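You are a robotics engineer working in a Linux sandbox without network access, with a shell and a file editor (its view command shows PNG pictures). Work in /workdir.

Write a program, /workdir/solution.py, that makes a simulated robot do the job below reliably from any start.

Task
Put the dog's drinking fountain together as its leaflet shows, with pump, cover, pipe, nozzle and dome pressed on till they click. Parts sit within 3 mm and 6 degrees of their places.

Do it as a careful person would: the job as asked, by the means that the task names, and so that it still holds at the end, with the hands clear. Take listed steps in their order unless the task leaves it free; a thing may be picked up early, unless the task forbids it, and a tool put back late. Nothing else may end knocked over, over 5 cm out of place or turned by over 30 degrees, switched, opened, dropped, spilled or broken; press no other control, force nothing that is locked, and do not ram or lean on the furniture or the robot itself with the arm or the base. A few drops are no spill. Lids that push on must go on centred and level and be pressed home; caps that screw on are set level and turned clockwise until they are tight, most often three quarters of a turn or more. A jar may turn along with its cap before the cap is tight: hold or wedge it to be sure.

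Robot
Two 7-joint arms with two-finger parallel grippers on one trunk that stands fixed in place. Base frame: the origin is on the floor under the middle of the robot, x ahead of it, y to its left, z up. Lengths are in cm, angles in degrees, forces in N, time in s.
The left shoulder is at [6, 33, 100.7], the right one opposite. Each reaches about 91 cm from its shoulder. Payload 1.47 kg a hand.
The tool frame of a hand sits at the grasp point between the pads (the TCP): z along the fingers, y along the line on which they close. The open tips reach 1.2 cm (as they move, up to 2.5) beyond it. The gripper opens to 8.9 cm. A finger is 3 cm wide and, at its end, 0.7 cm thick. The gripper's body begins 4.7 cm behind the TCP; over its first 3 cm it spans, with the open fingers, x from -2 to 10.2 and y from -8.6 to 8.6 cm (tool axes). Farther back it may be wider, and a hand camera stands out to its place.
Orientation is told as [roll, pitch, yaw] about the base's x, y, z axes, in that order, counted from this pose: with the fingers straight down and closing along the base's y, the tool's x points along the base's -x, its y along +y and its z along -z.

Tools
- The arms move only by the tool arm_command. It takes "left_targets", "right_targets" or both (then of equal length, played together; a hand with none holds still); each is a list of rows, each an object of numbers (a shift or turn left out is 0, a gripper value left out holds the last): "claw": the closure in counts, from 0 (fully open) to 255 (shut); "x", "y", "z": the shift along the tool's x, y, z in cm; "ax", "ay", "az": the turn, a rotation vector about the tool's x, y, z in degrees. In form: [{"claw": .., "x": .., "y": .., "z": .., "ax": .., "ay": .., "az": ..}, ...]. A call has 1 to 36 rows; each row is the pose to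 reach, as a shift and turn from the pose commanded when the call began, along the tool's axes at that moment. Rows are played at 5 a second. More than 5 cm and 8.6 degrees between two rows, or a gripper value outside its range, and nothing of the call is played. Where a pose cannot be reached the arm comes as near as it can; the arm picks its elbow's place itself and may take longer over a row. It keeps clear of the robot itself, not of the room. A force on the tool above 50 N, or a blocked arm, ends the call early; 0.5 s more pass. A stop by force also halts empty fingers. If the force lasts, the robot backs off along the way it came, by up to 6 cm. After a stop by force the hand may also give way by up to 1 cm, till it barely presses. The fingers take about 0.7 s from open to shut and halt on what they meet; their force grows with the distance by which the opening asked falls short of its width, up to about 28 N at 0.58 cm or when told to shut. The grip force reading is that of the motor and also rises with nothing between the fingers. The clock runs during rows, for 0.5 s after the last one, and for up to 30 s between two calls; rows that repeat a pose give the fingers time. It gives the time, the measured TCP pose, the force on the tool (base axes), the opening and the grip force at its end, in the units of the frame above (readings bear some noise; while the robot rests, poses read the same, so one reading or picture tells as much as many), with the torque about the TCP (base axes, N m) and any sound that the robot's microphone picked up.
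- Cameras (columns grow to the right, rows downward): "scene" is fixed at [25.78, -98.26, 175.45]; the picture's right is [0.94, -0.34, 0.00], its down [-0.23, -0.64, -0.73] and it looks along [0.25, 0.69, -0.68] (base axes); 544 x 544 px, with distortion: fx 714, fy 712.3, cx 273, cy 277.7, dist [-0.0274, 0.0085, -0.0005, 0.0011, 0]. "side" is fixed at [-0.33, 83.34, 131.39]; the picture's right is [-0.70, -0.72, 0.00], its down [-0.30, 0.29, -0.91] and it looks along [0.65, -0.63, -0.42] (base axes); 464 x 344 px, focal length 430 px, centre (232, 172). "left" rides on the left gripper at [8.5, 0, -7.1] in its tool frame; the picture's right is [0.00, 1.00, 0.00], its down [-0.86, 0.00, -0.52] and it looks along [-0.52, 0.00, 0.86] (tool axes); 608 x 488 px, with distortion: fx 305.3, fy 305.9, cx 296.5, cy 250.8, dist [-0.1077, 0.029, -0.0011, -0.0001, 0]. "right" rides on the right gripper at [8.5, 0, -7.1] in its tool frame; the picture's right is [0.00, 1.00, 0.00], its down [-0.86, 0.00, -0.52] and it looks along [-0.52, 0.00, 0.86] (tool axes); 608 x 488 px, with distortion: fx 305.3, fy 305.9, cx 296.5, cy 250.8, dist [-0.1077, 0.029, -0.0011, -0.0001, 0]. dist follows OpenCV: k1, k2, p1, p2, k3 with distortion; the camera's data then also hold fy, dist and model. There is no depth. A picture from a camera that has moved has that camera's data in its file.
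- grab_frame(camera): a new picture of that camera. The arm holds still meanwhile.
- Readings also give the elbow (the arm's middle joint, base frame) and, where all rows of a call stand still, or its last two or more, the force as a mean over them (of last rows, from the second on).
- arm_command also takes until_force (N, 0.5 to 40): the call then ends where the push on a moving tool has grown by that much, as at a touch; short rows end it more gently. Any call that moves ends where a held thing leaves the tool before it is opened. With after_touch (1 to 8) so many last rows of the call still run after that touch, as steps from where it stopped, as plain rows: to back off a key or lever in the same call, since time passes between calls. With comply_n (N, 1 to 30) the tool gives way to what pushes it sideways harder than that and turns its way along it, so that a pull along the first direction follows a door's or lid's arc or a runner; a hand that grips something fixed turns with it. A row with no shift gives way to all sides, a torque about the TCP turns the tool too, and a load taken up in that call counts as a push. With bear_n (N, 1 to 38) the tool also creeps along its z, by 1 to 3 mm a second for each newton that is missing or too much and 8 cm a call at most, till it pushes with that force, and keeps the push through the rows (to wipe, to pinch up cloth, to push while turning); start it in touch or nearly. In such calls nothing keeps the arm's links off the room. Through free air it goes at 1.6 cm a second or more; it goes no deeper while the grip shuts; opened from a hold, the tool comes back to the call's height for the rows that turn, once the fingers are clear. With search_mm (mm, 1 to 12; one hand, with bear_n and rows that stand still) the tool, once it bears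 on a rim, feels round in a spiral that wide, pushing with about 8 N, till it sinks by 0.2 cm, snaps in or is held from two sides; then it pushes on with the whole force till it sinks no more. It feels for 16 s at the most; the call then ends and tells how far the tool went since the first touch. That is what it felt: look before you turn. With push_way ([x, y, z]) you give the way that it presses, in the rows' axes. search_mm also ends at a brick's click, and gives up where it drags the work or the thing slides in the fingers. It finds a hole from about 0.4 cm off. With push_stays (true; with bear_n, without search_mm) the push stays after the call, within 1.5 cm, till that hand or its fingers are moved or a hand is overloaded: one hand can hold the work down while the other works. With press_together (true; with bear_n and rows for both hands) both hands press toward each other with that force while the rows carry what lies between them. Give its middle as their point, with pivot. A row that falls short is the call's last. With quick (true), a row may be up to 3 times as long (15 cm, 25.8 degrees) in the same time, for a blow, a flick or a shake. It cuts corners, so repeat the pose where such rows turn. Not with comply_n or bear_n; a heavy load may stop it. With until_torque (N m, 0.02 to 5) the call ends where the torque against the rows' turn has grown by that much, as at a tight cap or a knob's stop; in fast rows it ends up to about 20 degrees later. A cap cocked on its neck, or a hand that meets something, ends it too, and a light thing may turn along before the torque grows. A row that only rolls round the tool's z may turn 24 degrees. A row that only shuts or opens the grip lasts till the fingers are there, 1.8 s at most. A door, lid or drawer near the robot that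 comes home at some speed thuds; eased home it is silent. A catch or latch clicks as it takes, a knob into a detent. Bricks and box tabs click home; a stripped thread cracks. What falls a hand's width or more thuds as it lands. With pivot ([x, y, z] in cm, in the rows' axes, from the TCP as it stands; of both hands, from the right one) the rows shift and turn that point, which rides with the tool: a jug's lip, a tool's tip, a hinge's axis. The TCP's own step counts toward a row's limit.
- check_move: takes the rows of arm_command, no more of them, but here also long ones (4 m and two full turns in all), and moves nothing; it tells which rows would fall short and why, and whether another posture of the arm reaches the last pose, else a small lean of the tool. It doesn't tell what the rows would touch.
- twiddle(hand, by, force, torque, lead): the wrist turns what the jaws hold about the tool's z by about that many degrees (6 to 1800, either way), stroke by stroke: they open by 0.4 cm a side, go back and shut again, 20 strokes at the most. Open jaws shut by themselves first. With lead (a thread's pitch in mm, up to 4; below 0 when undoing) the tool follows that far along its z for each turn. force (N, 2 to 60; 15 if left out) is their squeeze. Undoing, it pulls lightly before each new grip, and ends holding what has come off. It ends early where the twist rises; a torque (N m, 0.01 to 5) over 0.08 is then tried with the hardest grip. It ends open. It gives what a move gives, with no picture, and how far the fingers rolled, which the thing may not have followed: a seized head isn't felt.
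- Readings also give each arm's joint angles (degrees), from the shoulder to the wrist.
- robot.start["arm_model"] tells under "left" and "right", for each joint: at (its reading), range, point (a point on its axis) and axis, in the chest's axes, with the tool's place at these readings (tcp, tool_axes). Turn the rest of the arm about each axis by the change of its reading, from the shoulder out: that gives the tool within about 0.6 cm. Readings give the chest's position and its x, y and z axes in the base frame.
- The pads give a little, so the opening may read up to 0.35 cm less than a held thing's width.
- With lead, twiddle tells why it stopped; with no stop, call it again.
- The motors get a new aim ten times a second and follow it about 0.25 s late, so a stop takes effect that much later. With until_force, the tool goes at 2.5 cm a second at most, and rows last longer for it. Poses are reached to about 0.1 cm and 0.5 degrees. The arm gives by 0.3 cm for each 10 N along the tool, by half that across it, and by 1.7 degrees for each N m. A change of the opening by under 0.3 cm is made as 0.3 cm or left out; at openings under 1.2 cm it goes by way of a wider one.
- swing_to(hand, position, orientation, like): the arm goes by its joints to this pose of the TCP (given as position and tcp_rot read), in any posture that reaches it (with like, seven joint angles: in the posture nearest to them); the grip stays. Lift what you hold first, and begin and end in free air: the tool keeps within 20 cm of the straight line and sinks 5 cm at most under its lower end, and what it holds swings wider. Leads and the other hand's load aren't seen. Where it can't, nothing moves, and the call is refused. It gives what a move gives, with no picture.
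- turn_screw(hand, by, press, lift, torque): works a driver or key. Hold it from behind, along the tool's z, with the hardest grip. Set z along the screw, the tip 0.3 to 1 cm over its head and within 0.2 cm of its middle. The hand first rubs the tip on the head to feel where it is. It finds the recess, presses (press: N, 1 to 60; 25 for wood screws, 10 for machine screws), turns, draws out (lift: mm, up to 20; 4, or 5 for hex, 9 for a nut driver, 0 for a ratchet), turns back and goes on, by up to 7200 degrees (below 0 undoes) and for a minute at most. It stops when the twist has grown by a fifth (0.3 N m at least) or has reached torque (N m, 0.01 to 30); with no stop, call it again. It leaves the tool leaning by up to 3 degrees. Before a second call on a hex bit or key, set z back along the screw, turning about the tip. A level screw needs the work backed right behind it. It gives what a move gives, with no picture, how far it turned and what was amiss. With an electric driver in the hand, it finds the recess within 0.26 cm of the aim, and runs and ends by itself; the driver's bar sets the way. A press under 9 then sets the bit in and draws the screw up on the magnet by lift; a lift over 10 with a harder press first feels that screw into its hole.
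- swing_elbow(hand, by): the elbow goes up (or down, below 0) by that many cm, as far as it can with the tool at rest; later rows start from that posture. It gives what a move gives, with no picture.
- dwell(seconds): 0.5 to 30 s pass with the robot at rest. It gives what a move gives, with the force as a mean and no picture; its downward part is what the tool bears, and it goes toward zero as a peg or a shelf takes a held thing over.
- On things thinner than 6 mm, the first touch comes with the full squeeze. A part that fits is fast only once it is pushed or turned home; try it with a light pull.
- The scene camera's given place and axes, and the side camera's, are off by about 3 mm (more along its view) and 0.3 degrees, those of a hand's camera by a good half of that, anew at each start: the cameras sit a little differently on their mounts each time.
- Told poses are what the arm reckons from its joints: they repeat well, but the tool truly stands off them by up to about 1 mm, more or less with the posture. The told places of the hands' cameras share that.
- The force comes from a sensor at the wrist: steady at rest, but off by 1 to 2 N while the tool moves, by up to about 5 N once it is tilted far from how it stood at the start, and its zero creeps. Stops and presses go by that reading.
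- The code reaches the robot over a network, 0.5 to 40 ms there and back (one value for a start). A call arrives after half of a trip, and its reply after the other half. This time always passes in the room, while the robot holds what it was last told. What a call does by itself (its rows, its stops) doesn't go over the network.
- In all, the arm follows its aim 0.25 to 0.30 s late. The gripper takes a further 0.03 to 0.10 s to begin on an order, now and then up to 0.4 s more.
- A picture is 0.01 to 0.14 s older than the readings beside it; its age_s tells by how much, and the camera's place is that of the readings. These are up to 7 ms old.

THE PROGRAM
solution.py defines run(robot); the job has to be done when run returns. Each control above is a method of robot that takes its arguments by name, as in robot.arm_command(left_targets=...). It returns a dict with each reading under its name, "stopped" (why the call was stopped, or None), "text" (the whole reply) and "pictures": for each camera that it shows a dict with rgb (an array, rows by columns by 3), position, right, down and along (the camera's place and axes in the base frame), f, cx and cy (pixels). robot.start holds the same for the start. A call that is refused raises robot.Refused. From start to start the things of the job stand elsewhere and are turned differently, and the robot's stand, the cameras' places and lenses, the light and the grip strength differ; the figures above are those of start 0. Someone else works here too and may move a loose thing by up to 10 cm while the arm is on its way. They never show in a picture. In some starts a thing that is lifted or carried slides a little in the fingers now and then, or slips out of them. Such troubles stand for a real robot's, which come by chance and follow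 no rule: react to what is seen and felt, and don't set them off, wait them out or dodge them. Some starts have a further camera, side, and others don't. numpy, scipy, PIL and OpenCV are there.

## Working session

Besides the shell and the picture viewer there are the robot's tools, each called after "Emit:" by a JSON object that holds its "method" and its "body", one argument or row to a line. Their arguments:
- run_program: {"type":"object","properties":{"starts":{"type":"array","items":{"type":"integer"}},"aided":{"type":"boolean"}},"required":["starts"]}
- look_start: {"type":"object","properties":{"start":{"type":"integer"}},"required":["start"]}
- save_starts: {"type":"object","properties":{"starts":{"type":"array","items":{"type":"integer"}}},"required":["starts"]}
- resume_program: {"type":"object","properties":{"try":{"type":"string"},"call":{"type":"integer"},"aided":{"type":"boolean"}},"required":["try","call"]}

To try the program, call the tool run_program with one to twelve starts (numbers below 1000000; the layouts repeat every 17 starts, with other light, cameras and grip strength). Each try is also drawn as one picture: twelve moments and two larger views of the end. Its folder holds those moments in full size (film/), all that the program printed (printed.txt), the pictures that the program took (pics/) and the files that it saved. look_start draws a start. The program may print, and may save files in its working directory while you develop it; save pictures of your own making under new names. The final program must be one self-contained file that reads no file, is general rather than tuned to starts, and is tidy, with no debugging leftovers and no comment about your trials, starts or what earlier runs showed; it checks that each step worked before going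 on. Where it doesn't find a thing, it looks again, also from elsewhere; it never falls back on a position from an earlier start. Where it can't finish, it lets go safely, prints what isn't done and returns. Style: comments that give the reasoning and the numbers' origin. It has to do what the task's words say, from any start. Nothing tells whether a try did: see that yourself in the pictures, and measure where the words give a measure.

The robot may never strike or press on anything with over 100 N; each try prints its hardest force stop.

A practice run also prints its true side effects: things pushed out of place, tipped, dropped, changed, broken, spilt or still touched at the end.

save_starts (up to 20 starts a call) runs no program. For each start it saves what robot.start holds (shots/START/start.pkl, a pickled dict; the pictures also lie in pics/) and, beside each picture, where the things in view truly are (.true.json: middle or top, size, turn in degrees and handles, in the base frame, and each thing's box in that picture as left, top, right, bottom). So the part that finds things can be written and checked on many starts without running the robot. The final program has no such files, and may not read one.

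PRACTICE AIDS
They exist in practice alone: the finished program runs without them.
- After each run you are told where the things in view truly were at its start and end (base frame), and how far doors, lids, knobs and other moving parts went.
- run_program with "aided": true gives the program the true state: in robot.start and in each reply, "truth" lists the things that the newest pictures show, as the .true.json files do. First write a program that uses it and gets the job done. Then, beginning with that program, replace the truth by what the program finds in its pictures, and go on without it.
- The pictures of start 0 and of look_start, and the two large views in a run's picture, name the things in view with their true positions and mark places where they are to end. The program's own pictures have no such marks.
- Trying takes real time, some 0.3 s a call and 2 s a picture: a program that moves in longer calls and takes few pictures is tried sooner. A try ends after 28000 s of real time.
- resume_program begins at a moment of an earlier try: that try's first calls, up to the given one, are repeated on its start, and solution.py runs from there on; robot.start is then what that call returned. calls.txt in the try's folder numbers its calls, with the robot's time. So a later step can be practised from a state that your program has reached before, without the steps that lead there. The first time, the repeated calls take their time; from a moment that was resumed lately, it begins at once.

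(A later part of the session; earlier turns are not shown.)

Emit:
{"method": "run_program", "body": {
  "starts": [111,113,114,116,104,115,118,103,110,117,105,112],
  "aided": true
}}

```text
start 111: the program ran to its end; ended at 722 s after 493 calls; force stops 0; side effects: none; picture: runs/025_start111/film.png
truly, at the start (base frame, cm): fountain basin middle [69.1, -2.2, 77.1], turned -88.0 degrees; impeller middle [56.1, 42.0, 75.3], turned -116.0 degrees; foam sleeve middle [54.1, -35.9, 75.7], turned -49.0 degrees; slotted tower middle [67.3, 36.5, 78.0], turned -15.0 degrees; filter holder middle [76.1, 18.1, 75.5], turned -63.0 degrees; charcoal filter middle [70.5, -24.8, 74.9], turned -81.0 degrees; charcoal filter middle [69.0, -48.5, 74.9], turned 21.0 degrees; steel drinking plate middle [86.6, -37.8, 75.2], turned 139.0 degrees; pump middle [55.1, -20.6, 75.6], turned -9.0 degrees; pump cover middle [57.9, -27.0, 75.6], turned -163.0 degrees; riser pipe middle [54.7, 24.9, 79.1], turned -90.0 degrees; nozzle middle [74.6, 34.2, 75.3], turned 154.0 degrees; splash dome middle [49.9, 7.5, 75.0], turned -158.0 degrees; peg stand middle [54.7, 24.9, 75.9], turned -90.0 degrees
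truly, at the end (base frame, cm): fountain basin middle [69.1, -2.2, 77.1], turned -88.0 degrees; impeller middle [69.1, -2.2, 77.5], turned -152.0 degrees; foam sleeve middle [69.1, -2.2, 77.3], turned -14.0 degrees; slotted tower middle [69.1, -2.1, 78.6], turned -43.0 degrees; filter holder middle [69.1, -2.2, 83.3], turned -60.0 degrees; charcoal filter middle [71.7, -0.8, 83.7], turned -59.0 degrees; charcoal filter middle [66.7, -3.5, 83.7], turned 120.0 degrees; steel drinking plate middle [69.1, -2.1, 85.2], turned 167.0 degrees; pump middle [69.1, -2.2, 76.2], turned 6.0 degrees; pump cover middle [69.1, -2.2, 78.8], turned -132.0 degrees; riser pipe middle [69.1, -2.2, 83.5], turned -105.0 degrees; nozzle middle [69.1, -2.2, 88.2], turned -91.0 degrees; splash dome middle [69.1, -2.2, 89.9], turned -175.0 degrees
The nozzle: as it is held now, the hand has no room.
The check: nozzle[-0. -0.  0.]/0 clicks 4
The check: nozzle[-0. -0.  0.]/0 dome[ 0.  -0.   0.1]/0 clicks 5
The fountain is put together.
{'arm_command': 2234.5, 'grab_frame': 94.0, 'check_move': 38.7} real 2612 cpu 105 mounts [array([-0.08,  0.19, -0.28]), array([-0.01,  0.12,  0.04])] level 74.04025373976556

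start 113: the program ran to its end; ended at 747 s after 505 calls; force stops 0; side effects: none; picture: runs/025_start113/film.png
truly, at the start (base frame, cm): fountain basin middle [75.8, 13.2, 77.1], turned 7.0 degrees; impeller middle [55.4, 48.9, 75.3], turned 66.0 degrees; foam sleeve middle [61.5, -26.1, 75.7], turned -90.0 degrees; slotted tower middle [76.0, 31.8, 78.0], turned -81.0 degrees; filter holder middle [70.6, 52.0, 75.5], turned -57.0 degrees; charcoal filter middle [64.2, -9.1, 74.9], turned 88.0 degrees; charcoal filter middle [73.9, -32.9, 74.9], turned -32.0 degrees; steel drinking plate middle [77.9, -7.9, 75.2], turned -93.0 degrees; pump middle [66.1, -18.5, 75.6], turned -74.0 degrees; pump cover middle [57.1, -15.2, 75.6], turned 166.0 degrees; riser pipe middle [55.4, 35.5, 79.1], turned -102.0 degrees; nozzle middle [51.0, 21.2, 75.3], turned -95.0 degrees; splash dome middle [49.1, 8.8, 75.0], turned 98.0 degrees; peg stand middle [55.4, 35.5, 75.9], turned -102.0 degrees
truly, at the end (base frame, cm): fountain basin middle [75.9, 13.2, 77.1], turned 7.0 degrees; impeller middle [75.9, 13.1, 77.5], turned 31.0 degrees; foam sleeve middle [75.9, 13.2, 77.3], turned -61.0 degrees; slotted tower middle [75.9, 13.2, 78.6], turned -81.0 degrees; filter holder middle [75.9, 13.2, 83.3], turned -47.0 degrees; charcoal filter middle [77.9, 15.1, 83.7], turned -47.0 degrees; charcoal filter middle [73.9, 11.0, 83.7], turned 136.0 degrees; steel drinking plate middle [75.9, 13.2, 85.2], turned -79.0 degrees; pump middle [75.9, 13.2, 76.2], turned -31.0 degrees; pump cover middle [75.9, 13.2, 78.8], turned -164.0 degrees; riser pipe middle [75.9, 13.2, 83.5], turned -117.0 degrees; nozzle middle [75.9, 13.2, 88.2], turned 165.0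 degrees; splash dome middle [75.9, 13.2, 89.9], turned 113.0 degrees; peg stand middle [55.4, 35.5, 75.9], turned -102.0 degrees
The slotted tower: the slotted tower is no longer where it was.
The check: filter[ 0.1 -0.2  0. ]/0 nozzle[-0.  0.  0.]/0 clicks 4
The check: filter[ 0.  -0.2  0. ]/0 nozzle[-0.  0.  0.]/0 dome[ 0.  -0.   0.1]/0 clicks 5
The fountain is put together.
{'arm_command': 2245.5, 'grab_frame': 90.1, 'check_move': 106.4, 'swing_to': 10.4} real 2734 cpu 107 mounts [array([-0.25, -0.36,  0.18]), array([ 0.18,  0.01, -0.28])] level 74.06025373976556

start 114: the program ran to its end; ended at 718 s after 503 calls; force stops 0; side effects: none; picture: runs/025_start114/film.png
truly, at the start (base frame, cm): fountain basin middle [70.9, -4.5, 77.1], turned -91.0 degrees; impeller middle [50.2, 29.8, 75.3], turned 63.0 degrees; foam sleeve middle [59.1, -32.2, 75.7], turned -125.0 degrees; slotted tower middle [73.3, 35.7, 78.0], turned -21.0 degrees; filter holder middle [74.0, 19.2, 75.5], turned -30.0 degrees; charcoal filter middle [50.7, -21.5, 74.9], turned 149.0 degrees; charcoal filter middle [77.8, -46.9, 74.9], turned 160.0 degrees; steel drinking plate middle [85.4, -34.3, 75.2], turned 0.0 degrees; pump middle [50.8, 12.9, 75.6], turned -100.0 degrees; pump cover middle [65.6, -19.7, 75.6], turned -168.0 degrees; riser pipe middle [59.9, 20.5, 79.1], turned -85.0 degrees; nozzle middle [65.8, 40.5, 75.3], turned -91.0 degrees; splash dome middle [52.3, 39.6, 75.0], turned 70.0 degrees; peg stand middle [59.9, 20.5, 75.9], turned -85.0 degrees
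truly, at the end (base frame, cm): fountain basin middle [70.9, -4.5, 77.1], turned -91.0 degrees; impeller middle [70.9, -4.5, 77.5], turned 27.0 degrees; foam sleeve middle [70.9, -4.5, 77.3], turned -114.0 degrees; slotted tower middle [70.8, -4.6, 78.6], turned -50.0 degrees; filter holder middle [70.8, -4.5, 83.3], turned -44.0 degrees; charcoal filter middle [72.7, -2.4, 83.7], turned -43.0 degrees; charcoal filter middle [68.8, -6.5, 83.7], turned 135.0 degrees; steel drinking plate middle [70.8, -4.5, 85.2], turned 17.0 degrees; pump middle [70.9, -4.5, 76.2], turned -114.0 degrees; pump cover middle [70.9, -4.5, 78.8], turned -167.0 degrees; riser pipe middle [70.9, -4.5, 83.5], turned -103.0 degrees; nozzle middle [70.9, -4.5, 88.2], turned 152.0 degrees; splash dome middle [70.9, -4.5, 89.9], turned 27.0 degrees
The check: filter[-0.2  0.1  0. ]/0 nozzle[-0.1  0.   0. ]/0 clicks 4
The check: filter[-0.2  0.1  0. ]/0 nozzle[-0.  0.  0.]/0 dome[0.  0.  0.1]/0 clicks 5
The fountain is put together.
{'arm_command': 2322.9, 'grab_frame': 85.2, 'check_move': 28.9} real 2682 cpu 99 mounts [array([ 0.02, -0.19, -0.17]), array([-0.28,  0.08,  0.04])] level 74.03025373976557

start 116: the program ran to its end; ended at 745 s after 506 calls; force stops 0; side effects: none; picture: runs/025_start116/film.png
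truly, at the start (base frame, cm): fountain basin middle [63.7, 4.6, 77.1], turned -87.0 degrees; impeller middle [74.0, 27.5, 75.3], turned -161.0 degrees; foam sleeve middle [49.9, -35.1, 75.7], turned -30.0 degrees; slotted tower middle [65.9, 23.4, 78.0], turned 162.0 degrees; filter holder middle [59.1, 49.4, 75.5], turned 18.0 degrees; charcoal filter middle [80.6, 10.7, 74.9], turned -111.0 degrees; charcoal filter middle [61.9, -35.2, 74.9], turned -164.0 degrees; steel drinking plate middle [74.2, -18.9, 75.2], turned 82.0 degrees; pump middle [48.4, -8.1, 75.6], turned 180.0 degrees; pump cover middle [50.9, -26.1, 75.6], turned -13.0 degrees; riser pipe middle [52.5, 29.4, 79.1], turned -75.0 degrees; nozzle middle [74.3, 32.3, 75.3], turned 77.0 degrees; splash dome middle [83.0, 36.0, 75.0], turned -116.0 degrees
truly, at the end (base frame, cm): fountain basin middle [63.6, 4.6, 77.1], turned -87.0 degrees; impeller middle [63.6, 4.5, 77.5], turned 106.0 degrees; foam sleeve middle [63.6, 4.6, 77.3], turned 1.0 degrees; slotted tower middle [63.6, 4.6, 78.6], turned 147.0 degrees; filter holder middle [63.6, 4.6, 83.3], turned -31.0 degrees; charcoal filter middle [65.3, 7.0, 83.7], turned -33.0 degrees; charcoal filter middle [62.2, 2.2, 83.7], turned 148.0 degrees; steel drinking plate middle [63.6, 4.6, 85.2], turned 95.0 degrees; pump middle [63.6, 4.6, 76.2], turned -166.0 degrees; pump cover middle [63.6, 4.6, 78.8], turned 2.0 degrees; riser pipe middle [63.6, 4.6, 83.5], turned -104.0 degrees; nozzle middle [63.6, 4.6, 88.2], turned -124.0 degrees; splash dome middle [63.6, 4.6, 89.9], turned -149.0 degrees; peg stand middle [52.5, 29.4, 75.9], turned -75.0 degrees
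The check: filter[0.2 0.  0. ]/0 nozzle[-0. -0.  0.]/0 clicks 4
The check: filter[0.2 0.  0. ]/0 nozzle[-0. -0.  0.]/0 dome[ 0.  -0.   0.1]/0 clicks 5
The fountain is put together.
{'arm_command': 2346.6, 'grab_frame': 88.3, 'check_move': 30.3, 'swing_to': 7.5} real 2721 cpu 107 mounts [array([-0.03,  0.01,  0.22]), array([-0.08, -0.06, -0.03])] level 74.12025373976556

start 104: the program ran to its end; ended at 719 s after 498 calls; force stops 0; side effects: none; picture: runs/025_start104/film.png
truly, at the start (base frame, cm): fountain basin middle [70.6, 6.5, 77.1], turned -9.0 degrees; impeller middle [53.9, 6.0, 75.3], turned -154.0 degrees; foam sleeve middle [50.9, -21.3, 75.7], turned 32.0 degrees; slotted tower middle [84.2, 28.8, 78.0], turned -155.0 degrees; filter holder middle [68.1, 46.8, 75.5], turned 157.0 degrees; charcoal filter middle [61.4, -13.8, 74.9], turned 97.0 degrees; charcoal filter middle [59.2, -37.7, 74.9], turned -101.0 degrees; steel drinking plate middle [76.1, -14.5, 75.2], turned 74.0 degrees; pump middle [79.6, -30.1, 75.6], turned 47.0 degrees; pump cover middle [48.4, -4.4, 75.6], turned 135.0 degrees; riser pipe middle [49.4, 30.2, 79.1], turned -83.0 degrees; nozzle middle [62.2, 26.6, 75.3], turned 169.0 degrees; splash dome middle [61.9, 34.5, 75.0], turned 161.0 degrees; peg stand middle [49.4, 30.2, 75.9], turned -83.0 degrees
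truly, at the end (base frame, cm): fountain basin middle [70.6, 6.5, 77.1], turned -9.0 degrees; impeller middle [70.7, 6.4, 77.5], turned -137.0 degrees; foam sleeve middle [70.6, 6.5, 77.3], turned 63.0 degrees; slotted tower middle [70.6, 6.6, 78.6], turned -170.0 degrees; filter holder middle [70.6, 6.6, 83.3], turned 138.0 degrees; charcoal filter middle [72.5, 8.6, 83.7], turned -43.0 degrees; charcoal filter middle [68.7, 4.5, 83.8], turned 137.0 degrees; steel drinking plate middle [70.6, 6.6, 85.2], turned 92.0 degrees; pump middle [70.6, 6.5, 76.2], turned 76.0 degrees; pump cover middle [70.6, 6.5, 78.8], turned 164.0 degrees; riser pipe middle [70.6, 6.5, 83.5], turned -91.0 degrees; nozzle middle [70.6, 6.5, 88.2], turned -134.0 degrees; splash dome middle [70.6, 6.5, 89.9], turned 134.0 degrees; peg stand middle [49.4, 30.2, 75.9], turned -83.0 degrees
The check: nozzle[0.  0.1 0.1]/4 clicks 4
The check: nozzle[0. 0. 0.]/1 dome[0.  0.  0.1]/1 clicks 5
The fountain is put together.
{'arm_command': 2185.0, 'grab_frame': 87.5, 'check_move': 90.8} real 2606 cpu 97 mounts [array([-0.13,  0.18,  0.07]), array([-0.32, -0.06,  0.3 ])] level 74.05025373976557

start 115: the program ran to its end; ended at 896 s after 526 calls; force stops 0; side effects: none; picture: runs/025_start115/film.png
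truly, at the start (base frame, cm): fountain basin middle [68.5, -1.3, 77.1], turned -81.0 degrees; impeller middle [47.3, 16.3, 76.1], turned 27.0 degrees; foam sleeve middle [61.8, -31.6, 75.7], turned -166.0 degrees; slotted tower middle [50.7, 2.9, 78.0], turned 27.0 degrees; filter holder middle [66.4, 36.3, 75.5], turned 45.0 degrees; charcoal filter middle [59.4, -19.6, 74.9], turned 174.0 degrees; charcoal filter middle [56.9, -47.0, 74.9], turned -164.0 degrees; steel drinking plate middle [79.3, -33.2, 75.2], turned 11.0 degrees; pump middle [52.2, -6.1, 75.6], turned -50.0 degrees; pump cover middle [46.9, -30.7, 75.6], turned -172.0 degrees; riser pipe middle [50.0, 24.6, 79.1], turned -87.0 degrees; nozzle middle [47.6, -13.0, 75.3], turned 95.0 degrees; splash dome middle [85.7, -5.8, 75.0], turned -33.0 degrees; peg stand middle [50.0, 24.6, 75.9], turned -87.0 degrees
truly, at the end (base frame, cm): fountain basin middle [68.4, -1.3, 77.1], turned -81.0 degrees; impeller middle [68.5, -1.3, 77.5], turned 16.0 degrees; foam sleeve middle [68.4, -1.3, 77.3], turned -135.0 degrees; slotted tower middle [68.4, -1.3, 78.6], turned 17.0 degrees; filter holder middle [68.4, -1.4, 83.3], turned 0.0 degrees; charcoal filter middle [68.3, -4.3, 83.7], turned 178.0 degrees; charcoal filter middle [68.2, 1.4, 83.7], turned 1.0 degrees; steel drinking plate middle [68.4, -1.4, 85.2], turned 42.0 degrees; pump middle [68.4, -1.3, 76.2], turned -73.0 degrees; pump cover middle [68.4, -1.3, 78.8], turned -141.0 degrees; riser pipe middle [68.4, -1.3, 83.5], turned -106.0 degrees; nozzle middle [68.4, -1.3, 88.2], turned -149.0 degrees; splash dome middle [85.7, -5.8, 75.0], turned -33.0 degrees
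The charcoal filter: the charcoal filter is no longer where it was.
The charcoal filter: there is no way to put it down as it is held.
The check: filter[-0.2 -0.2  0. ]/0 nozzle[-0. -0.  0.]/1 clicks 4
The dome: the arm fell short of its aim.
The dome: the arm fell short of its aim.
The dome: it has to be taken in another way.
The dome: the arm fell short of its aim.
Not done: the dome could not be fitted.
{'arm_command': 2660.0, 'grab_frame': 104.3, 'check_move': 44.7, 'swing_to': 8.2} real 3058 cpu 117 mounts [array([-0.03,  0.11, -0.07]), array([-0.13, -0.06, -0.25])] level 74.01025373976556

start 118: the program ran to its end; ended at 652 s after 445 calls; force stops 0; side effects: none; picture: runs/025_start118/film.png
truly, at the start (base frame, cm): fountain basin middle [65.0, 17.0, 77.1], turned -90.0 degrees; impeller middle [72.0, 35.4, 75.3], turned 106.0 degrees; foam sleeve middle [53.2, -19.0, 75.7], turned 28.0 degrees; slotted tower middle [49.6, 21.2, 78.0], turned -101.0 degrees; filter holder middle [67.7, 57.5, 75.5], turned 148.0 degrees; charcoal filter middle [54.1, -3.3, 74.9], turned -12.0 degrees; charcoal filter middle [57.3, -30.5, 74.9], turned -163.0 degrees; steel drinking plate middle [70.3, -10.7, 75.2], turned 88.0 degrees; pump middle [81.1, 7.4, 75.6], turned 111.0 degrees; pump cover middle [48.2, -11.4, 75.6], turned 78.0 degrees; riser pipe middle [51.7, 45.0, 79.1], turned -98.0 degrees; nozzle middle [51.2, 29.8, 75.3], turned 36.0 degrees; splash dome middle [81.8, 29.0, 75.0], turned 143.0 degrees; peg stand middle [51.7, 45.0, 75.9], turned -98.0 degrees
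truly, at the end (base frame, cm): fountain basin middle [65.0, 17.0, 77.1], turned -90.0 degrees; impeller middle [65.1, 17.0, 77.5], turned 91.0 degrees; foam sleeve middle [65.0, 17.0, 77.3], turned 52.0 degrees; slotted tower middle [65.0, 17.0, 78.6], turned -96.0 degrees; filter holder middle [65.1, 17.0, 83.3], turned 132.0 degrees; charcoal filter middle [67.2, 18.7, 83.7], turned -48.0 degrees; charcoal filter middle [63.1, 15.2, 83.7], turned 132.0 degrees; steel drinking plate middle [65.1, 17.0, 85.2], turned 99.0 degrees; pump cover middle [65.0, 17.0, 78.8], turned 108.0 degrees; riser pipe middle [65.0, 17.0, 83.5], turned -134.0 degrees; nozzle middle [65.0, 17.0, 88.2], turned 162.0 degrees; splash dome middle [65.0, 17.0, 89.9], turned 124.0 degrees; peg stand middle [51.7, 45.0, 75.9], turned -98.0 degrees
The check: filter[0.2 0.1 0. ]/0 filter[ 0.1 -0.2  0. ]/0 nozzle[-0.  0.  0.]/1 clicks 4
The check: filter[0.2 0.1 0. ]/0 filter[ 0.1 -0.2  0. ]/0 nozzle[-0.  0.  0.]/1 dome[ 0.  -0.   0.1]/1 clicks 5
The fountain is put together.
{'arm_command': 2078.2, 'grab_frame': 94.2, 'check_move': 52.5} real 2392 cpu 90 mounts [array([ 0.07, -0.21, -0.28]), array([-0.2 ,  0.13,  0.31])] level 74.07025373976556

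start 103: the program ran to its end; ended at 791 s after 527 calls; force stops 0; side effects: none; picture: runs/025_start103/film.png
truly, at the start (base frame, cm): fountain basin middle [70.6, 4.2, 77.1], turned -98.0 degrees; impeller middle [77.5, 25.2, 75.3], turned 27.0 degrees; foam sleeve middle [52.3, -35.1, 75.7], turned 165.0 degrees; slotted tower middle [53.8, 5.7, 78.0], turned 15.0 degrees; filter holder middle [67.0, 24.4, 75.5], turned 169.0 degrees; charcoal filter middle [57.1, -16.2, 74.9], turned -35.0 degrees; charcoal filter middle [72.9, -42.3, 74.9], turned -17.0 degrees; steel drinking plate middle [87.0, -23.3, 75.2], turned 127.0 degrees; pump middle [69.5, -32.6, 75.6], turned -136.0 degrees; pump cover middle [60.0, -29.9, 75.6], turned -50.0 degrees; riser pipe middle [53.7, 23.9, 79.1], turned -91.0 degrees; nozzle middle [62.4, 35.2, 75.3], turned 173.0 degrees; splash dome middle [81.4, 42.7, 75.0], turned 124.0 degrees; peg stand middle [53.7, 23.9, 75.9], turned -91.0 degrees
truly, at the end (base frame, cm): fountain basin middle [70.6, 4.2, 77.1], turned -98.0 degrees; impeller middle [70.7, 4.2, 77.5], turned 2.0 degrees; foam sleeve middle [70.6, 4.2, 77.3], turned -156.0 degrees; slotted tower middle [70.7, 4.2, 78.6], turned 14.0 degrees; filter holder middle [70.6, 4.2, 83.3], turned 148.0 degrees; charcoal filter middle [72.0, 6.8, 83.8], turned -29.0 degrees; charcoal filter middle [69.1, 1.8, 83.8], turned 147.0 degrees; steel drinking plate middle [70.6, 4.1, 85.2], turned 161.0 degrees; pump middle [70.6, 4.2, 76.2], turned -106.0 degrees; pump cover middle [70.6, 4.2, 78.8], turned -20.0 degrees; riser pipe middle [70.6, 4.2, 83.5], turned -106.0 degrees; nozzle middle [70.6, 4.2, 88.2], turned 100.0 degrees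; splash dome middle [70.6, 4.2, 89.9], turned 93.0 degrees
The foam sleeve: the foam sleeve is no longer where it was.
The filter holder: stopped in row 4 (left hand): the held thing left the tool; the commanded pose is now the measured one.
The charcoal filter: stopped in row 5 (right hand): the held thing left the tool; the commanded pose is now the measured one.
The check: filter[-0.1  0.2  0.1]/0 nozzle[ 0. -0.  0.]/1 clicks 4
The check: filter[-0.1  0.2  0.1]/0 nozzle[ 0. -0.  0.]/0 dome[ 0.  -0.   0.1]/0 clicks 5
The fountain is put together.
{'arm_command': 2268.2, 'grab_frame': 101.6, 'check_move': 50.8, 'swing_to': 9.7} real 2699 cpu 111 mounts [array([-0.28,  0.05,  0.11]), array([ 0.17, -0.01, -0.4 ])] level 73.99025373976556

start 110: the program ran to its end; ended at 917 s after 601 calls; force stops 0; side effects: none; picture: runs/025_start110/film.png
truly, at the start (base frame, cm): fountain basin middle [66.2, -1.7, 77.1], turned -87.0 degrees; impeller middle [69.2, 24.8, 75.3], turned 173.0 degrees; foam sleeve middle [62.4, -45.8, 75.7], turned 160.0 degrees; slotted tower middle [52.4, 47.2, 78.0], turned -71.0 degrees; filter holder middle [67.3, 43.5, 75.5], turned -134.0 degrees; charcoal filter middle [49.7, -10.2, 74.9], turned -88.0 degrees; charcoal filter middle [48.0, -27.5, 74.9], turned -101.0 degrees; steel drinking plate middle [75.1, -32.7, 75.2], turned 162.0 degrees; pump middle [55.8, -28.1, 75.6], turned 176.0 degrees; pump cover middle [78.9, -18.4, 75.6], turned -28.0 degrees; riser pipe middle [52.0, 24.9, 79.1], turned -97.0 degrees; nozzle middle [48.0, 2.2, 75.3], turned -121.0 degrees; splash dome middle [72.6, 18.2, 75.0], turned 89.0 degrees; peg stand middle [52.0, 24.9, 75.9], turned -97.0 degrees
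truly, at the end (base frame, cm): fountain basin middle [66.2, -1.7, 77.1], turned -87.0 degrees; impeller middle [66.2, -1.7, 77.5], turned 150.0 degrees; foam sleeve middle [66.2, -1.7, 77.3], turned -146.0 degrees; slotted tower middle [66.2, -1.7, 78.6], turned -115.0 degrees; filter holder middle [66.2, -1.7, 83.3], turned 175.0 degrees; charcoal filter middle [66.6, 1.2, 83.7], turned -5.0 degrees; charcoal filter middle [65.9, -4.4, 83.7], turned 175.0 degrees; steel drinking plate middle [66.2, -1.7, 85.2], turned -173.0 degrees; pump middle [66.2, -1.7, 76.2], turned -154.0 degrees; pump cover middle [66.2, -1.7, 78.8], turned -14.0 degrees; riser pipe middle [66.2, -1.7, 83.5], turned -120.0 degrees; nozzle middle [66.2, -1.7, 88.2], turned 144.0 degrees; splash dome middle [66.2, -1.7, 89.9], turned 68.0 degrees
The foam sleeve: its top is +2.8 cm off.
The foam sleeve: the arm fell short of its aim.
The charcoal filter: as it is held now, the hand has no room.
The charcoal filter: as it is held now, the hand has no room.
The charcoal filter: as it is held now, the hand has no room.
The check: nozzle[-0.  0.  0.]/1 clicks 4
The check: nozzle[-0.  0.  0.]/0 dome[ 0.  -0.   0.1]/0 clicks 5
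The fountain is put together.
{'arm_command': 2882.2, 'grab_frame': 125.7, 'check_move': 52.1, 'swing_to': 31.2} real 3289 cpu 106 mounts [array([0.05, 0.05, 0.11]), array([-0.29,  0.14,  0.17])] level 74.16129419855577

start 117: the program ran to its end; ended at 683 s after 468 calls; force stops 0; side effects: none; picture: runs/025_start117/film.png
truly, at the start (base frame, cm): fountain basin middle [64.6, 7.6, 77.1], turned -92.0 degrees; impeller middle [82.7, 20.3, 75.3], turned 123.0 degrees; foam sleeve middle [48.5, -34.5, 75.7], turned -117.0 degrees; slotted tower middle [62.9, 23.8, 78.0], turned -93.0 degrees; filter holder middle [68.0, 35.5, 75.5], turned 176.0 degrees; charcoal filter middle [53.7, -21.3, 74.9], turned -171.0 degrees; charcoal filter middle [63.7, -33.2, 74.9], turned -9.0 degrees; steel drinking plate middle [73.3, -13.1, 75.2], turned 108.0 degrees; pump middle [49.9, 13.5, 75.6], turned 129.0 degrees; pump cover middle [58.6, -11.5, 75.6], turned 124.0 degrees; riser pipe middle [51.3, 32.7, 79.1], turned -83.0 degrees; nozzle middle [58.1, 32.1, 75.3], turned -2.0 degrees; splash dome middle [75.8, 24.3, 75.0], turned 117.0 degrees; peg stand middle [51.3, 32.7, 75.9], turned -83.0 degrees
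truly, at the end (base frame, cm): fountain basin middle [64.6, 7.6, 77.1], turned -92.0 degrees; impeller middle [64.6, 7.6, 77.5], turned 105.0 degrees; foam sleeve middle [64.7, 7.6, 77.3], turned -90.0 degrees; slotted tower middle [64.6, 7.7, 78.6], turned -109.0 degrees; filter holder middle [64.6, 7.6, 83.3], turned 149.0 degrees; charcoal filter middle [66.1, 10.1, 83.7], turned -31.0 degrees; charcoal filter middle [63.2, 5.3, 83.7], turned 149.0 degrees; steel drinking plate middle [64.6, 7.6, 85.2], turned 122.0 degrees; pump middle [64.6, 7.6, 76.2], turned 129.0 degrees; pump cover middle [64.6, 7.6, 78.8], turned 138.0 degrees; riser pipe middle [64.6, 7.6, 83.5], turned -112.0 degrees; nozzle middle [64.6, 7.6, 88.2], turned 149.0 degrees; splash dome middle [64.6, 7.6, 89.9], turned 87.0 degrees; peg stand middle [51.3, 32.7, 75.9], turned -83.0 degrees
The check: nozzle[-0.  0.  0.]/1 clicks 4
The check: nozzle[-0.  0.  0.]/0 dome[ 0.  -0.   0.1]/0 clicks 5
The fountain is put together.
{'arm_command': 2186.8, 'grab_frame': 89.3, 'check_move': 42.0} real 2498 cpu 89 mounts [array([-0.28,  0.23,  0.3 ]), array([-0.2 ,  0.06,  0.28])] level 74.04025373976556

start 105: the program ran to its end; ended at 673 s after 474 calls; force stops 0; side effects: none; picture: runs/025_start105/film.png
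truly, at the start (base frame, cm): fountain basin middle [66.1, 1.5, 77.1], turned -94.0 degrees; impeller middle [56.7, 38.1, 75.3], turned -91.0 degrees; foam sleeve middle [54.4, -37.3, 75.7], turned -69.0 degrees; slotted tower middle [62.8, 24.0, 78.0], turned 59.0 degrees; filter holder middle [84.1, 39.8, 75.5], turned 146.0 degrees; charcoal filter middle [60.0, -21.6, 74.9], turned -70.0 degrees; charcoal filter middle [64.4, -43.5, 74.9], turned 89.0 degrees; steel drinking plate middle [74.9, -25.3, 75.2], turned 169.0 degrees; pump middle [51.9, -14.4, 75.6], turned 4.0 degrees; pump cover middle [44.4, -0.7, 75.6], turned 30.0 degrees; riser pipe middle [48.7, 20.0, 79.1], turned -93.0 degrees; nozzle middle [53.5, 44.4, 75.3], turned 18.0 degrees; splash dome middle [91.3, 21.1, 75.0], turned 153.0 degrees; peg stand middle [48.7, 20.0, 75.9], turned -93.0 degrees
truly, at the end (base frame, cm): fountain basin middle [66.1, 1.5, 77.1], turned -94.0 degrees; impeller middle [66.2, 1.5, 77.5], turned -120.0 degrees; foam sleeve middle [66.1, 1.5, 77.3], turned -48.0 degrees; slotted tower middle [66.1, 1.5, 78.6], turned 45.0 degrees; filter holder middle [66.1, 1.5, 83.3], turned 121.0 degrees; charcoal filter middle [68.5, 2.9, 83.7], turned -59.0 degrees; charcoal filter middle [63.7, -0.1, 83.7], turned 123.0 degrees; steel drinking plate middle [66.1, 1.5, 85.2], turned 155.0 degrees; pump middle [66.1, 1.5, 76.2], turned 24.0 degrees; pump cover middle [66.1, 1.5, 78.8], turned 45.0 degrees; riser pipe middle [66.1, 1.5, 83.5], turned -108.0 degrees; nozzle middle [66.1, 1.5, 88.2], turned 151.0 degrees; splash dome middle [66.1, 1.5, 89.9], turned 139.0 degrees
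The check: filter[ 0.  -0.2  0. ]/0 nozzle[-0.   0.   0.1]/4 clicks 4
The check: filter[ 0.  -0.2  0. ]/0 nozzle[-0.  0.  0.]/0 dome[ 0.  -0.   0.1]/0 clicks 5
The fountain is put together.
{'arm_command': 2162.4, 'grab_frame': 79.3, 'check_move': 36.6} real 2528 cpu 103 mounts [array([ 0.03,  0.25, -0.03]), array([ 0.2 , -0.06, -0.27])] level 74.02025373976556

start 112: the program ran to its end; ended at 757 s after 499 calls; force stops 0; side effects: none; picture: runs/025_start112/film.png
truly, at the start (base frame, cm): fountain basin middle [65.0, 2.0, 77.1], turned -90.0 degrees; impeller middle [49.2, 43.5, 75.3], turned 173.0 degrees; foam sleeve middle [64.9, -28.9, 75.7], turned 20.0 degrees; slotted tower middle [70.4, 17.6, 78.0], turned 89.0 degrees; filter holder middle [75.7, 31.5, 75.5], turned 89.0 degrees; charcoal filter middle [47.7, -24.3, 74.9], turned 63.0 degrees; charcoal filter middle [59.4, -41.9, 74.9], turned -155.0 degrees; steel drinking plate middle [79.3, -17.8, 75.2], turned -98.0 degrees; pump middle [58.6, -17.1, 75.6], turned 109.0 degrees; pump cover middle [49.8, -38.7, 75.6], turned 73.0 degrees; riser pipe middle [53.1, 28.9, 79.1], turned -88.0 degrees; nozzle middle [52.5, 35.9, 76.1], turned -98.0 degrees; splash dome middle [83.3, 14.2, 75.0], turned 29.0 degrees; peg stand middle [53.1, 28.9, 75.9], turned -88.0 degrees
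truly, at the end (base frame, cm): fountain basin middle [65.0, 2.0, 77.1], turned -90.0 degrees; impeller middle [65.0, 2.0, 77.5], turned 136.0 degrees; foam sleeve middle [65.0, 2.0, 77.3], turned 49.0 degrees; slotted tower middle [65.0, 2.0, 78.6], turned 74.0 degrees; filter holder middle [65.0, 2.0, 83.3], turned 120.0 degrees; charcoal filter middle [67.4, 3.5, 83.7], turned -59.0 degrees; charcoal filter middle [62.5, 0.7, 83.7], turned 120.0 degrees; steel drinking plate middle [65.0, 2.0, 85.2], turned -80.0 degrees; pump middle [65.0, 2.0, 76.2], turned 128.0 degrees; pump cover middle [65.0, 2.0, 78.8], turned 110.0 degrees; riser pipe middle [65.0, 2.0, 83.5], turned -120.0 degrees; nozzle middle [65.0, 2.0, 88.2], turned 163.0 degrees; splash dome middle [65.0, 2.0, 89.9], turned 14.0 degrees; peg stand middle [53.1, 28.9, 75.9], turned -88.0 degrees
The charcoal filter: the charcoal filter is no longer where it was.
The steel plate: stopped in row 4 (right hand): the held thing left the tool; the commanded pose is now the measured one.
The check: filter[-0.1  0.2  0. ]/0 nozzle[-0.  0.  0.]/0 clicks 4
The check: filter[-0.1  0.2  0. ]/0 nozzle[-0.  0.  0.]/0 dome[0.  0.  0.1]/0 clicks 5
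The fountain is put together.
{'arm_command': 2304.2, 'grab_frame': 96.5, 'check_move': 33.1} real 2688 cpu 110 mounts [array([ 0.25,  0.17, -0.27]), array([-0.22,  0.14,  0.12])] level 73.95025373976556
```

```bash
cd /workdir; n=$(grep -n "ROUTE dome" runs/025_start115/log.txt | sed -n 1p | cut -d: -f1); tail -n +$n runs/025_start115/log.txt | grep -v "nudge\|: none" | cut -c1-700 | head -50; for s in 103 112; do echo == $s; grep -B7 -A9 "!! t.*left the tool" runs/025_start$s/log.txt | grep -v "MOVE\|^ pic\|lower" | cut -c1-200; done
```

```text
ROUTE dome right [85.5  -5.91 76.81] tilt33 az15 -> seat cpu3
  !! MOVE right 27 from [ 31.82 -49.96 107.93] tilt0 az-30 [ 61.1 -73.  -42.7 122.8 -46.1 115.4  51.9] to [85.5  -5.91 89.18] tilt33 az15 at [84.52 -6.51 89.18] tilt33 az14 [ 175.4  -85.3  -88.3   43.4 -102.    64.7   27.1] t: 766.9 | right hand out of reach, approached as far as the arm can: row 1 (row 1: joint 1 at its end (1 is at the shoulder); short by 1.1 cm and 1.0 degrees) | right joints allow a turn about the tool's z of: [140.0, -200.0] | stops so far: 1
The dome: the arm fell short of its aim.
 pic66 right t779 [60.54 -1.45 98.09] tilt39 az-0 w8.9
  stack True 0.68 [68.41 -1.37 77.14] e[ 0.01 -0.07  0.04] a0.0 top e[ 0.01 -0.06  0.01] a1.0
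 pic67 right t790 [71.84 -6.68 97.95] tilt39 az-0 w8.9
ROUTE dome right [85.5  -5.91 76.81] tilt33 az15 -> seat cpu3
  !! MOVE right 27 from [ 32.08 -49.96 107.96] tilt0 az-30 [ 71.1 -80.7 -40.5 121.1 -50.7 123.9  58.9] to [85.5  -5.91 86.67] tilt33 az15 at [84.69 -6.52 86.71] tilt33 az14 [ 175.4  -86.9  -90.4   43.4 -102.2   62.1   27.8] t: 808.8 | right hand out of reach, approached as far as the arm can: row 1 (row 1: joint 1 at its end (1 is at the shoulder); short by 1.0 cm and 1.0 degrees) | right joints allow a turn about the tool's z of: [140.0, -200.0] | stops so far: 1
The dome: the arm fell short of its aim.
 pic68 right t821 [60.61 -1.64 97.99] tilt39 az-0 w8.9
  stack True 0.67 [68.37 -1.38 77.14] e[-0.03 -0.08  0.04] a0.0 top e[-0.02 -0.07  0.01] a1.0
 pic69 right t833 [71.93 -6.65 98.07] tilt39 az0 w8.9
ROUTE dome right [85.18 -6.19 76.41] tilt33 az30 -> seat cpu2
 pic70 right t846 [84.72 -6.54 89.85] tilt33 az30 w8.9
  confirm dome True 0.88 [85.7  -5.88 75.01] lean0 e[-0.   -0.08  0.01] a0.0
The dome: it has to be taken in another way.
 pic71 right t860 [60.16 -1.37 98.12] tilt39 az-0 w8.9
  stack True 0.66 [68.36 -1.4  77.14] e[-0.04 -0.1   0.04] a0.0 top e[-0.04 -0.1   0.01] a1.0
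 pic72 right t871 [72.05 -6.78 98.28] tilt39 az-1 w8.9
ROUTE dome right [85.37 -5.96 76.81] tilt33 az15 -> seat cpu2
  !! MOVE right 27 from [ 32.08 -50.04 108.07] tilt0 az-30 [ 64.1 -74.5 -42.5 121.8 -47.5 117.8  53.2] to [85.37 -5.96 86.67] tilt33 az15 at [84.68 -6.5  86.62] tilt32 az14 [ 176.2  -87.6  -88.4   42.  -103.3   63.3   26.8] t: 888.9 | right hand out of reach, approached as far as the arm can: row 1 (row 1: joint 1 at its end (1 is at the shoulder); short by 0.9 cm and 1.0 degrees) | right joints allow a turn about the tool's z of: [140.0, -200.0] | stops so far: 1
The dome: the arm fell short of its aim.
Not done: the dome could not be fitted.
{'arm_command': 2660.0, 'grab_frame': 104.3, 'check_move': 44.7, 'swing_to': 8.2} real 3058 cpu 117 mounts [array([-0.03,  0.11, -0.07]), array([-0.13, -0.06, -0.25])] level 74.01025373976556
== 103
  confirm filter holder True 0.74 [66.89 24.48 75.49] lean0 e[-0.11  0.08 -0.01] a0.0 y0.6
  confirm filter holder True 0.70 [66.9  24.47 75.49] lean0 e[-0.1   0.07 -0.01] a0.0 y0.7
   grip -6.3 -> 2.67 28.0N F[-0.4 -0.1  0.2]
  !! t412 left heard=None stopped=stopped in row 4 (left hand): the held thing left the tool; the commanded pose is now the measured one [67.31 24.42 82.95] tilt10 az-10 w0.0
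The filter holder: stopped in row 4 (left hand): the held thing left the tool; the commanded pose is now the measured one.
  stack True 0.69 [70.59  4.32 77.11] e[-0.01  0.12  0.01] a0.0 top e[-0.11  0.12 -0.01] a0.0
  search filter holder: 0.75 [66.61 23.98 75.49] lean0 e[-0.09  0.18 -0.01] a0.0 y0.5
ROUTE filter holder left [66.68 23.97 78.  ] tilt10 az-10 -> seat
--
  confirm charcoal filter True 0.81 [ 68.83 -30.06  74.81] lean0 e[ 0.13 -0.16 -0.09] a0.0 y-0.5
  confirm charcoal filter True 0.88 [ 68.83 -30.07  74.81] lean0 e[ 0.13 -0.17 -0.09] a0.0 y-0.6
   grip 4.4 -> 4.89 19.2N F[0.1 0.2 0.3]
  !! t518 right heard=thud stopped=stopped in row 5 (right hand): the held thing left the tool; the commanded pose is now the measured one [ 67.98 -19.23  84.29] tilt0 az145 w4.35
The charcoal filter: stopped in row 5 (right hand): the held thing left the tool; the commanded pose is now the measured one.
  stack True 0.71 [70.58  4.32 77.11] e[-0.02  0.12  0.01] a0.0 top e[-0.02  0.12 -0.01] a0.0 y0.6
  search charcoal filter: 0.73 [ 70.25 -25.08  74.81] lean0 e[-0.15 -0.08 -0.09] a0.0 y-0.2
ROUTE charcoal filter left [ 54.53 -14.56  76.84] tilt0 az-35 -> seat
== 112
  confirm steel plate True 0.69 [ 79.26 -17.85  75.15] lean0 e[-0.04 -0.05 -0.05] a0.0
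  confirm steel plate True 0.68 [ 79.26 -17.85  75.15] lean0 e[-0.04 -0.05 -0.05] a0.0
   grip -6.0 -> 2.96 28.4N F[ 0.2  0.2 -0.9]
  !! t579 right heard=None stopped=stopped in row 4 (right hand): the held thing left the tool; the commanded pose is now the measured one [ 79.38 -17.84  83.28] tilt19 az15 w0.0
The steel plate: stopped in row 4 (right hand): the held thing left the tool; the commanded pose is now the measured one.
  stack True 0.69 [64.86  2.13 77.07] e[-0.14  0.13 -0.03] a0.0 top e[-0.12 -0.01 -0.04] a0.0 y0.1
  search steel plate: 0.81 [ 79.51 -18.64  75.15] lean0 e[ 0.01 -0.14 -0.05] a0.0
ROUTE steel plate right [ 79.1  -18.75  78.2 ] tilt10 az15 -> seat
```

```bash
cd /workdir; grep -B12 -A3 "no room" runs/025_start111/log.txt | grep -v "lower" | cut -c1-160; echo; sed -n '/FEEL/{p;q}' runs/025_start110/log.txt;  grep -m1 -B8 FEEL runs/025_start110/log.txt | cut -c1-160; grep -B22 -A22 "top is +2.8" runs/025_start110/log.txt | grep -v "lower" | cut -c1-420; grep -B9  "no room" runs/025_start110/log.txt | grep -v "lower" | cut -c1-160
```

```text
  FEEL 0.06 clicks=3 t573
ROUTE nozzle left [73.69 34.94 76.69] tilt57 az-27 -> seat cpu5
 pic53 left t590 [73.7  34.84 87.53] tilt57 az-28 w8.89
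  confirm nozzle True 0.81 [74.55 34.34 75.34] lean90 e[-0.05  0.14  0.04] a0.1
 pic54 left t596 [73.57 34.86 80.02] tilt57 az-26 w4.16
  confirm nozzle True 0.79 [74.51 34.32 75.34] lean90 e[-0.09  0.12  0.04] a0.2
   grip -6.4 -> 2.6 27.5N F[ 0.1 -0.2  0.8]
 pic55 left t606 [69.11 -4.12 92.42] tilt33 az88 w2.6
  hold 0.71 d[0.03 0.13 0.02] r[ 0. -0. -0.] e[0.11 0.08 0.08] a0.3
  stack True 0.62 [69.26 -2.04 77.17] e[0.16 0.16 0.07] a0.0 top e[0.16 0.06 0.04] a0.0
The nozzle: as it is held now, the hand has no room.
 pic56 left t614 [51.13 -4.01 84.85] tilt33 az-90 w2.6
  hold 0.66 d[-0.04 -0.07 -0.02] r[-0. -0.  0.] e[-0.03 -0.1   0.14] a0.0

  FEEL 0.16 clicks=0 t87
  search impeller: none
 pic7 left t70 [62.21 24.89 89.89] tilt39 az-0 w8.87
  search impeller: 0.74 [69.28 24.87 75.25] lean0 e[ 0.08  0.07 -0.05] a0.0
   lower free=True off[-0.12 -0.06  0.01] q[ 26.  60.  31.  68. -36.  45.  17.]
   sink free=False off[ 0.1  -0.01  2.14]
     nudge d[-0.08 -0.03  0.02] r0.1 F[0.2 0.  2.5] c[-0.02  0.02 -0.2 ]
     nudge d[-0.07 -0.04  0.02] r0.1 F[-1.3  1.5  4.4] c[ 0.02  0.06 -0.32]
     nudge d[-0.19 -0.03  0.02] r0.1 F[0.4 0.3 0.4] c[-0.07 -0.04  0.02]
  FEEL 0.16 clicks=0 t87
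ROUTE foam sleeve right [ 62.59 -45.77  76.77] tilt0 az-15 -> seat
 pic20 right t246 [ 62.57 -45.72  87.49] tilt0 az-15 w8.79
  confirm foam sleeve True 0.64 [ 62.45 -45.82  75.86] lean0 e[ 0.05 -0.02  0.16] a0.0
 pic21 right t251 [ 62.4  -45.77  80.45] tilt0 az-15 w6.73
  confirm foam sleeve True 0.60 [ 62.47 -45.83  75.86] lean0 e[ 0.07 -0.03  0.16] a0.0
   grip 4.4 -> 4.29 4.0N F[0.  0.4 0.7]
 pic22 right t260 [62.25 -4.18 84.85] tilt0 az30 w4.23
  hold 0.50 d[0.04 0.02 0.03] r[0. 0. 0.] e[0.1  0.03 0.09] a0.1
  stack True 0.52 [66.21 -1.78 77.29] e[ 0.01 -0.08  0.19] a0.0 top e[ 0.01 -0.08  0.16] a0.0
 pic23 right t264 [66.17 -1.67 83.29] tilt0 az30 w4.23
  hold 0.53 d[0.01 0.01 0.  ] r[-0.  0. -0.] e[0.13 0.03 0.12] a0.1
  stack True 0.51 [66.22 -1.78 77.29] e[ 0.02 -0.08  0.19] a0.0 top e[ 0.02 -0.07  0.16] a0.0
   sink free=True off[-0.01 -0.03 -0.03]
  FEEL 2.87 clicks=2 t275
  FEEL 2.85 clicks=2 t279
  FEEL 2.84 clicks=2 t284
The foam sleeve: its top is +2.8 cm off.
 pic24 right t289 [58.09 -1.75 97.36] tilt39 az0 w8.79
  stack True 0.62 [66.17 -1.78 77.29] e[-0.03 -0.08  0.19] a0.0 top e[-0.03 -0.08  0.16] a0.0
 pic25 right t290 [58.06 -1.8  97.33] tilt39 az-0 w8.79
ROUTE foam sleeve right [66.22 -1.78 83.46] tilt0 az30 -> seat cpu5
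 pic26 right t298 [66.32 -1.68 87.01] tilt0 az30 w8.79
  confirm foam sleeve True 0.36 [65.68 -2.06 80.27] lean1 e[0.28 0.04 0.27] a26.8
 pic27 right t301 [65.57 -2.04 84.95] tilt1 az30 w6.67
  confirm foam sleeve True 0.36 [65.67 -2.05 80.16] lean5 e[0.27 0.05 0.16] a22.8
   grip 4.4 -> 5.16 27.9N F[ 0.5 -0.3  0.6]
 pic28 right t307 [62.15 -4.06 88.28] tilt0 az30 w5.16
  hold 0.58 d[ 0.49 -0.02 -0.13] r[ 1.2  22.16 -0.21] e[0.13 0.06 0.18] a0.3
  stack True 0.53 [66.22 -1.79 77.29] e[ 0.02 -0.09  0.19] a0.0 top e[ 0.02 -0.09  0.16] a0.0
  !! MOVE right 2 from [60.26 -4.88 87.35] tilt22 az30 [ 30.7  63.2  -8.2  33.5   4.7 105.7  -3.9] to [67.35 -1.05 85.16] tilt22 az30 at [60.75 -4.63 86.58] tilt22 az30 [ 29.8  69.1  -7.5  24.    4.6 109.1  -3.5] t: 310.9 | right hand out of reach, approached as far as the arm can: row 2 (row 2: the arm is stretched; short by 2.3 cm and 0.0 degrees) | right joints allow a turn about the tool's z of: [180.0, -180.0]
The foam sleeve: the arm fell short of its aim.
 pic29 right t313 [ 59.48 -19.26  86.54] tilt22 az15 w5.16
  hold 0.57 d[ 0.01 -0.02  0.  ] r[ 0. -0. -0.] e[0.21 0.03 0.13] a1.0
   sink free=False off[ 0.02 -0.05  0.44]
 pic30 right t325 [58.06 -1.74 97.25] tilt39 az-0 w8.84
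  stack True 0.67 [66.22 -1.76 77.29] e[ 0.02 -0.06  0.19] a0.0 top e[ 0.02 -0.05  0.16] a0.0
  confirm charcoal filter True 0.69 [ 48.16 -27.37  74.98] lean0 e[0.16 0.13 0.08] a0.0 y0.1
 pic49 right t520 [ 47.46 -30.43  78.8 ] tilt0 az79 w6.29
  confirm charcoal filter True 0.62 [ 48.16 -27.37  74.98] lean0 e[0.16 0.13 0.08] a0.0 y0.3
   grip 4.4 -> 4.84 18.3N F[ 0.1  0.3 -0.1]
 pic50 right t528 [55.77 -4.4  92.37] tilt0 az0 w4.84
  hold 0.58 d[-0.3  -0.    0.22] r[ 0.41  0.45 -0.55] e[-0.12 -0.13 -0.06] a0.8 y-0.3
  stack True 0.56 [66.13 -1.81 77.29] e[-0.07 -0.11  0.19] a0.0 top e[ 0.03 -0.11  0.16] a0.0 y1.4
The charcoal filter: as it is held now, the hand has no room.
--
  confirm charcoal filter True 0.63 [ 49.8  -10.51  74.98] lean0 e[ 0.1  -0.31  0.08] a0.0 y-0.1
 pic60 left t618 [49.6  -7.44 78.85] tilt0 az-88 w6.23
  confirm charcoal filter True 0.64 [ 49.72 -10.54  74.98] lean0 e[ 0.02 -0.34  0.08] a0.0 y-0.3
   grip 4.4 -> 4.93 18.3N F[-0.1 -0.4  0.8]
 pic61 left t626 [55.68  1.17 92.38] tilt0 az-1 w4.93
  hold 0.61 d[-0.39 -0.    0.2 ] r[-0.08  0.66 -0.18] e[-0.12  0.03 -0.15] a0.8 y-0.1
  stack True 0.56 [66.19 -1.68 77.29] e[-0.01  0.02  0.19] a0.0 top e[ 0.08 -0.09  0.18] a0.0 y-1.2
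The charcoal filter: as it is held now, the hand has no room.
--
  confirm charcoal filter True 0.74 [55.78 46.68 74.98] lean0 e[0.18 0.18 0.08] a0.0 y-0.2
 pic66 left t672 [52.82 45.69 78.76] tilt0 az15 w6.29
  confirm charcoal filter True 0.65 [55.81 46.69 74.98] lean0 e[0.21 0.19 0.08] a0.0 y-0.4
   grip 4.4 -> 4.84 18.4N F[-0.5 -0.2  0. ]
 pic67 left t680 [55.83  2.03 92.83] tilt0 az-6 w4.84
  hold 0.63 d[-0.32  0.05  0.2 ] r[-0.31  0.81  1.3 ] e[-0.03 -0.   -0.12] a2.2 y0.6
  stack True 0.56 [66.16 -1.7  77.29] e[-0.04 -0.    0.19] a0.0 top e[-0.02 -0.11  0.18] a0.0 y-2.7
The charcoal filter: as it is held now, the hand has no room.
```

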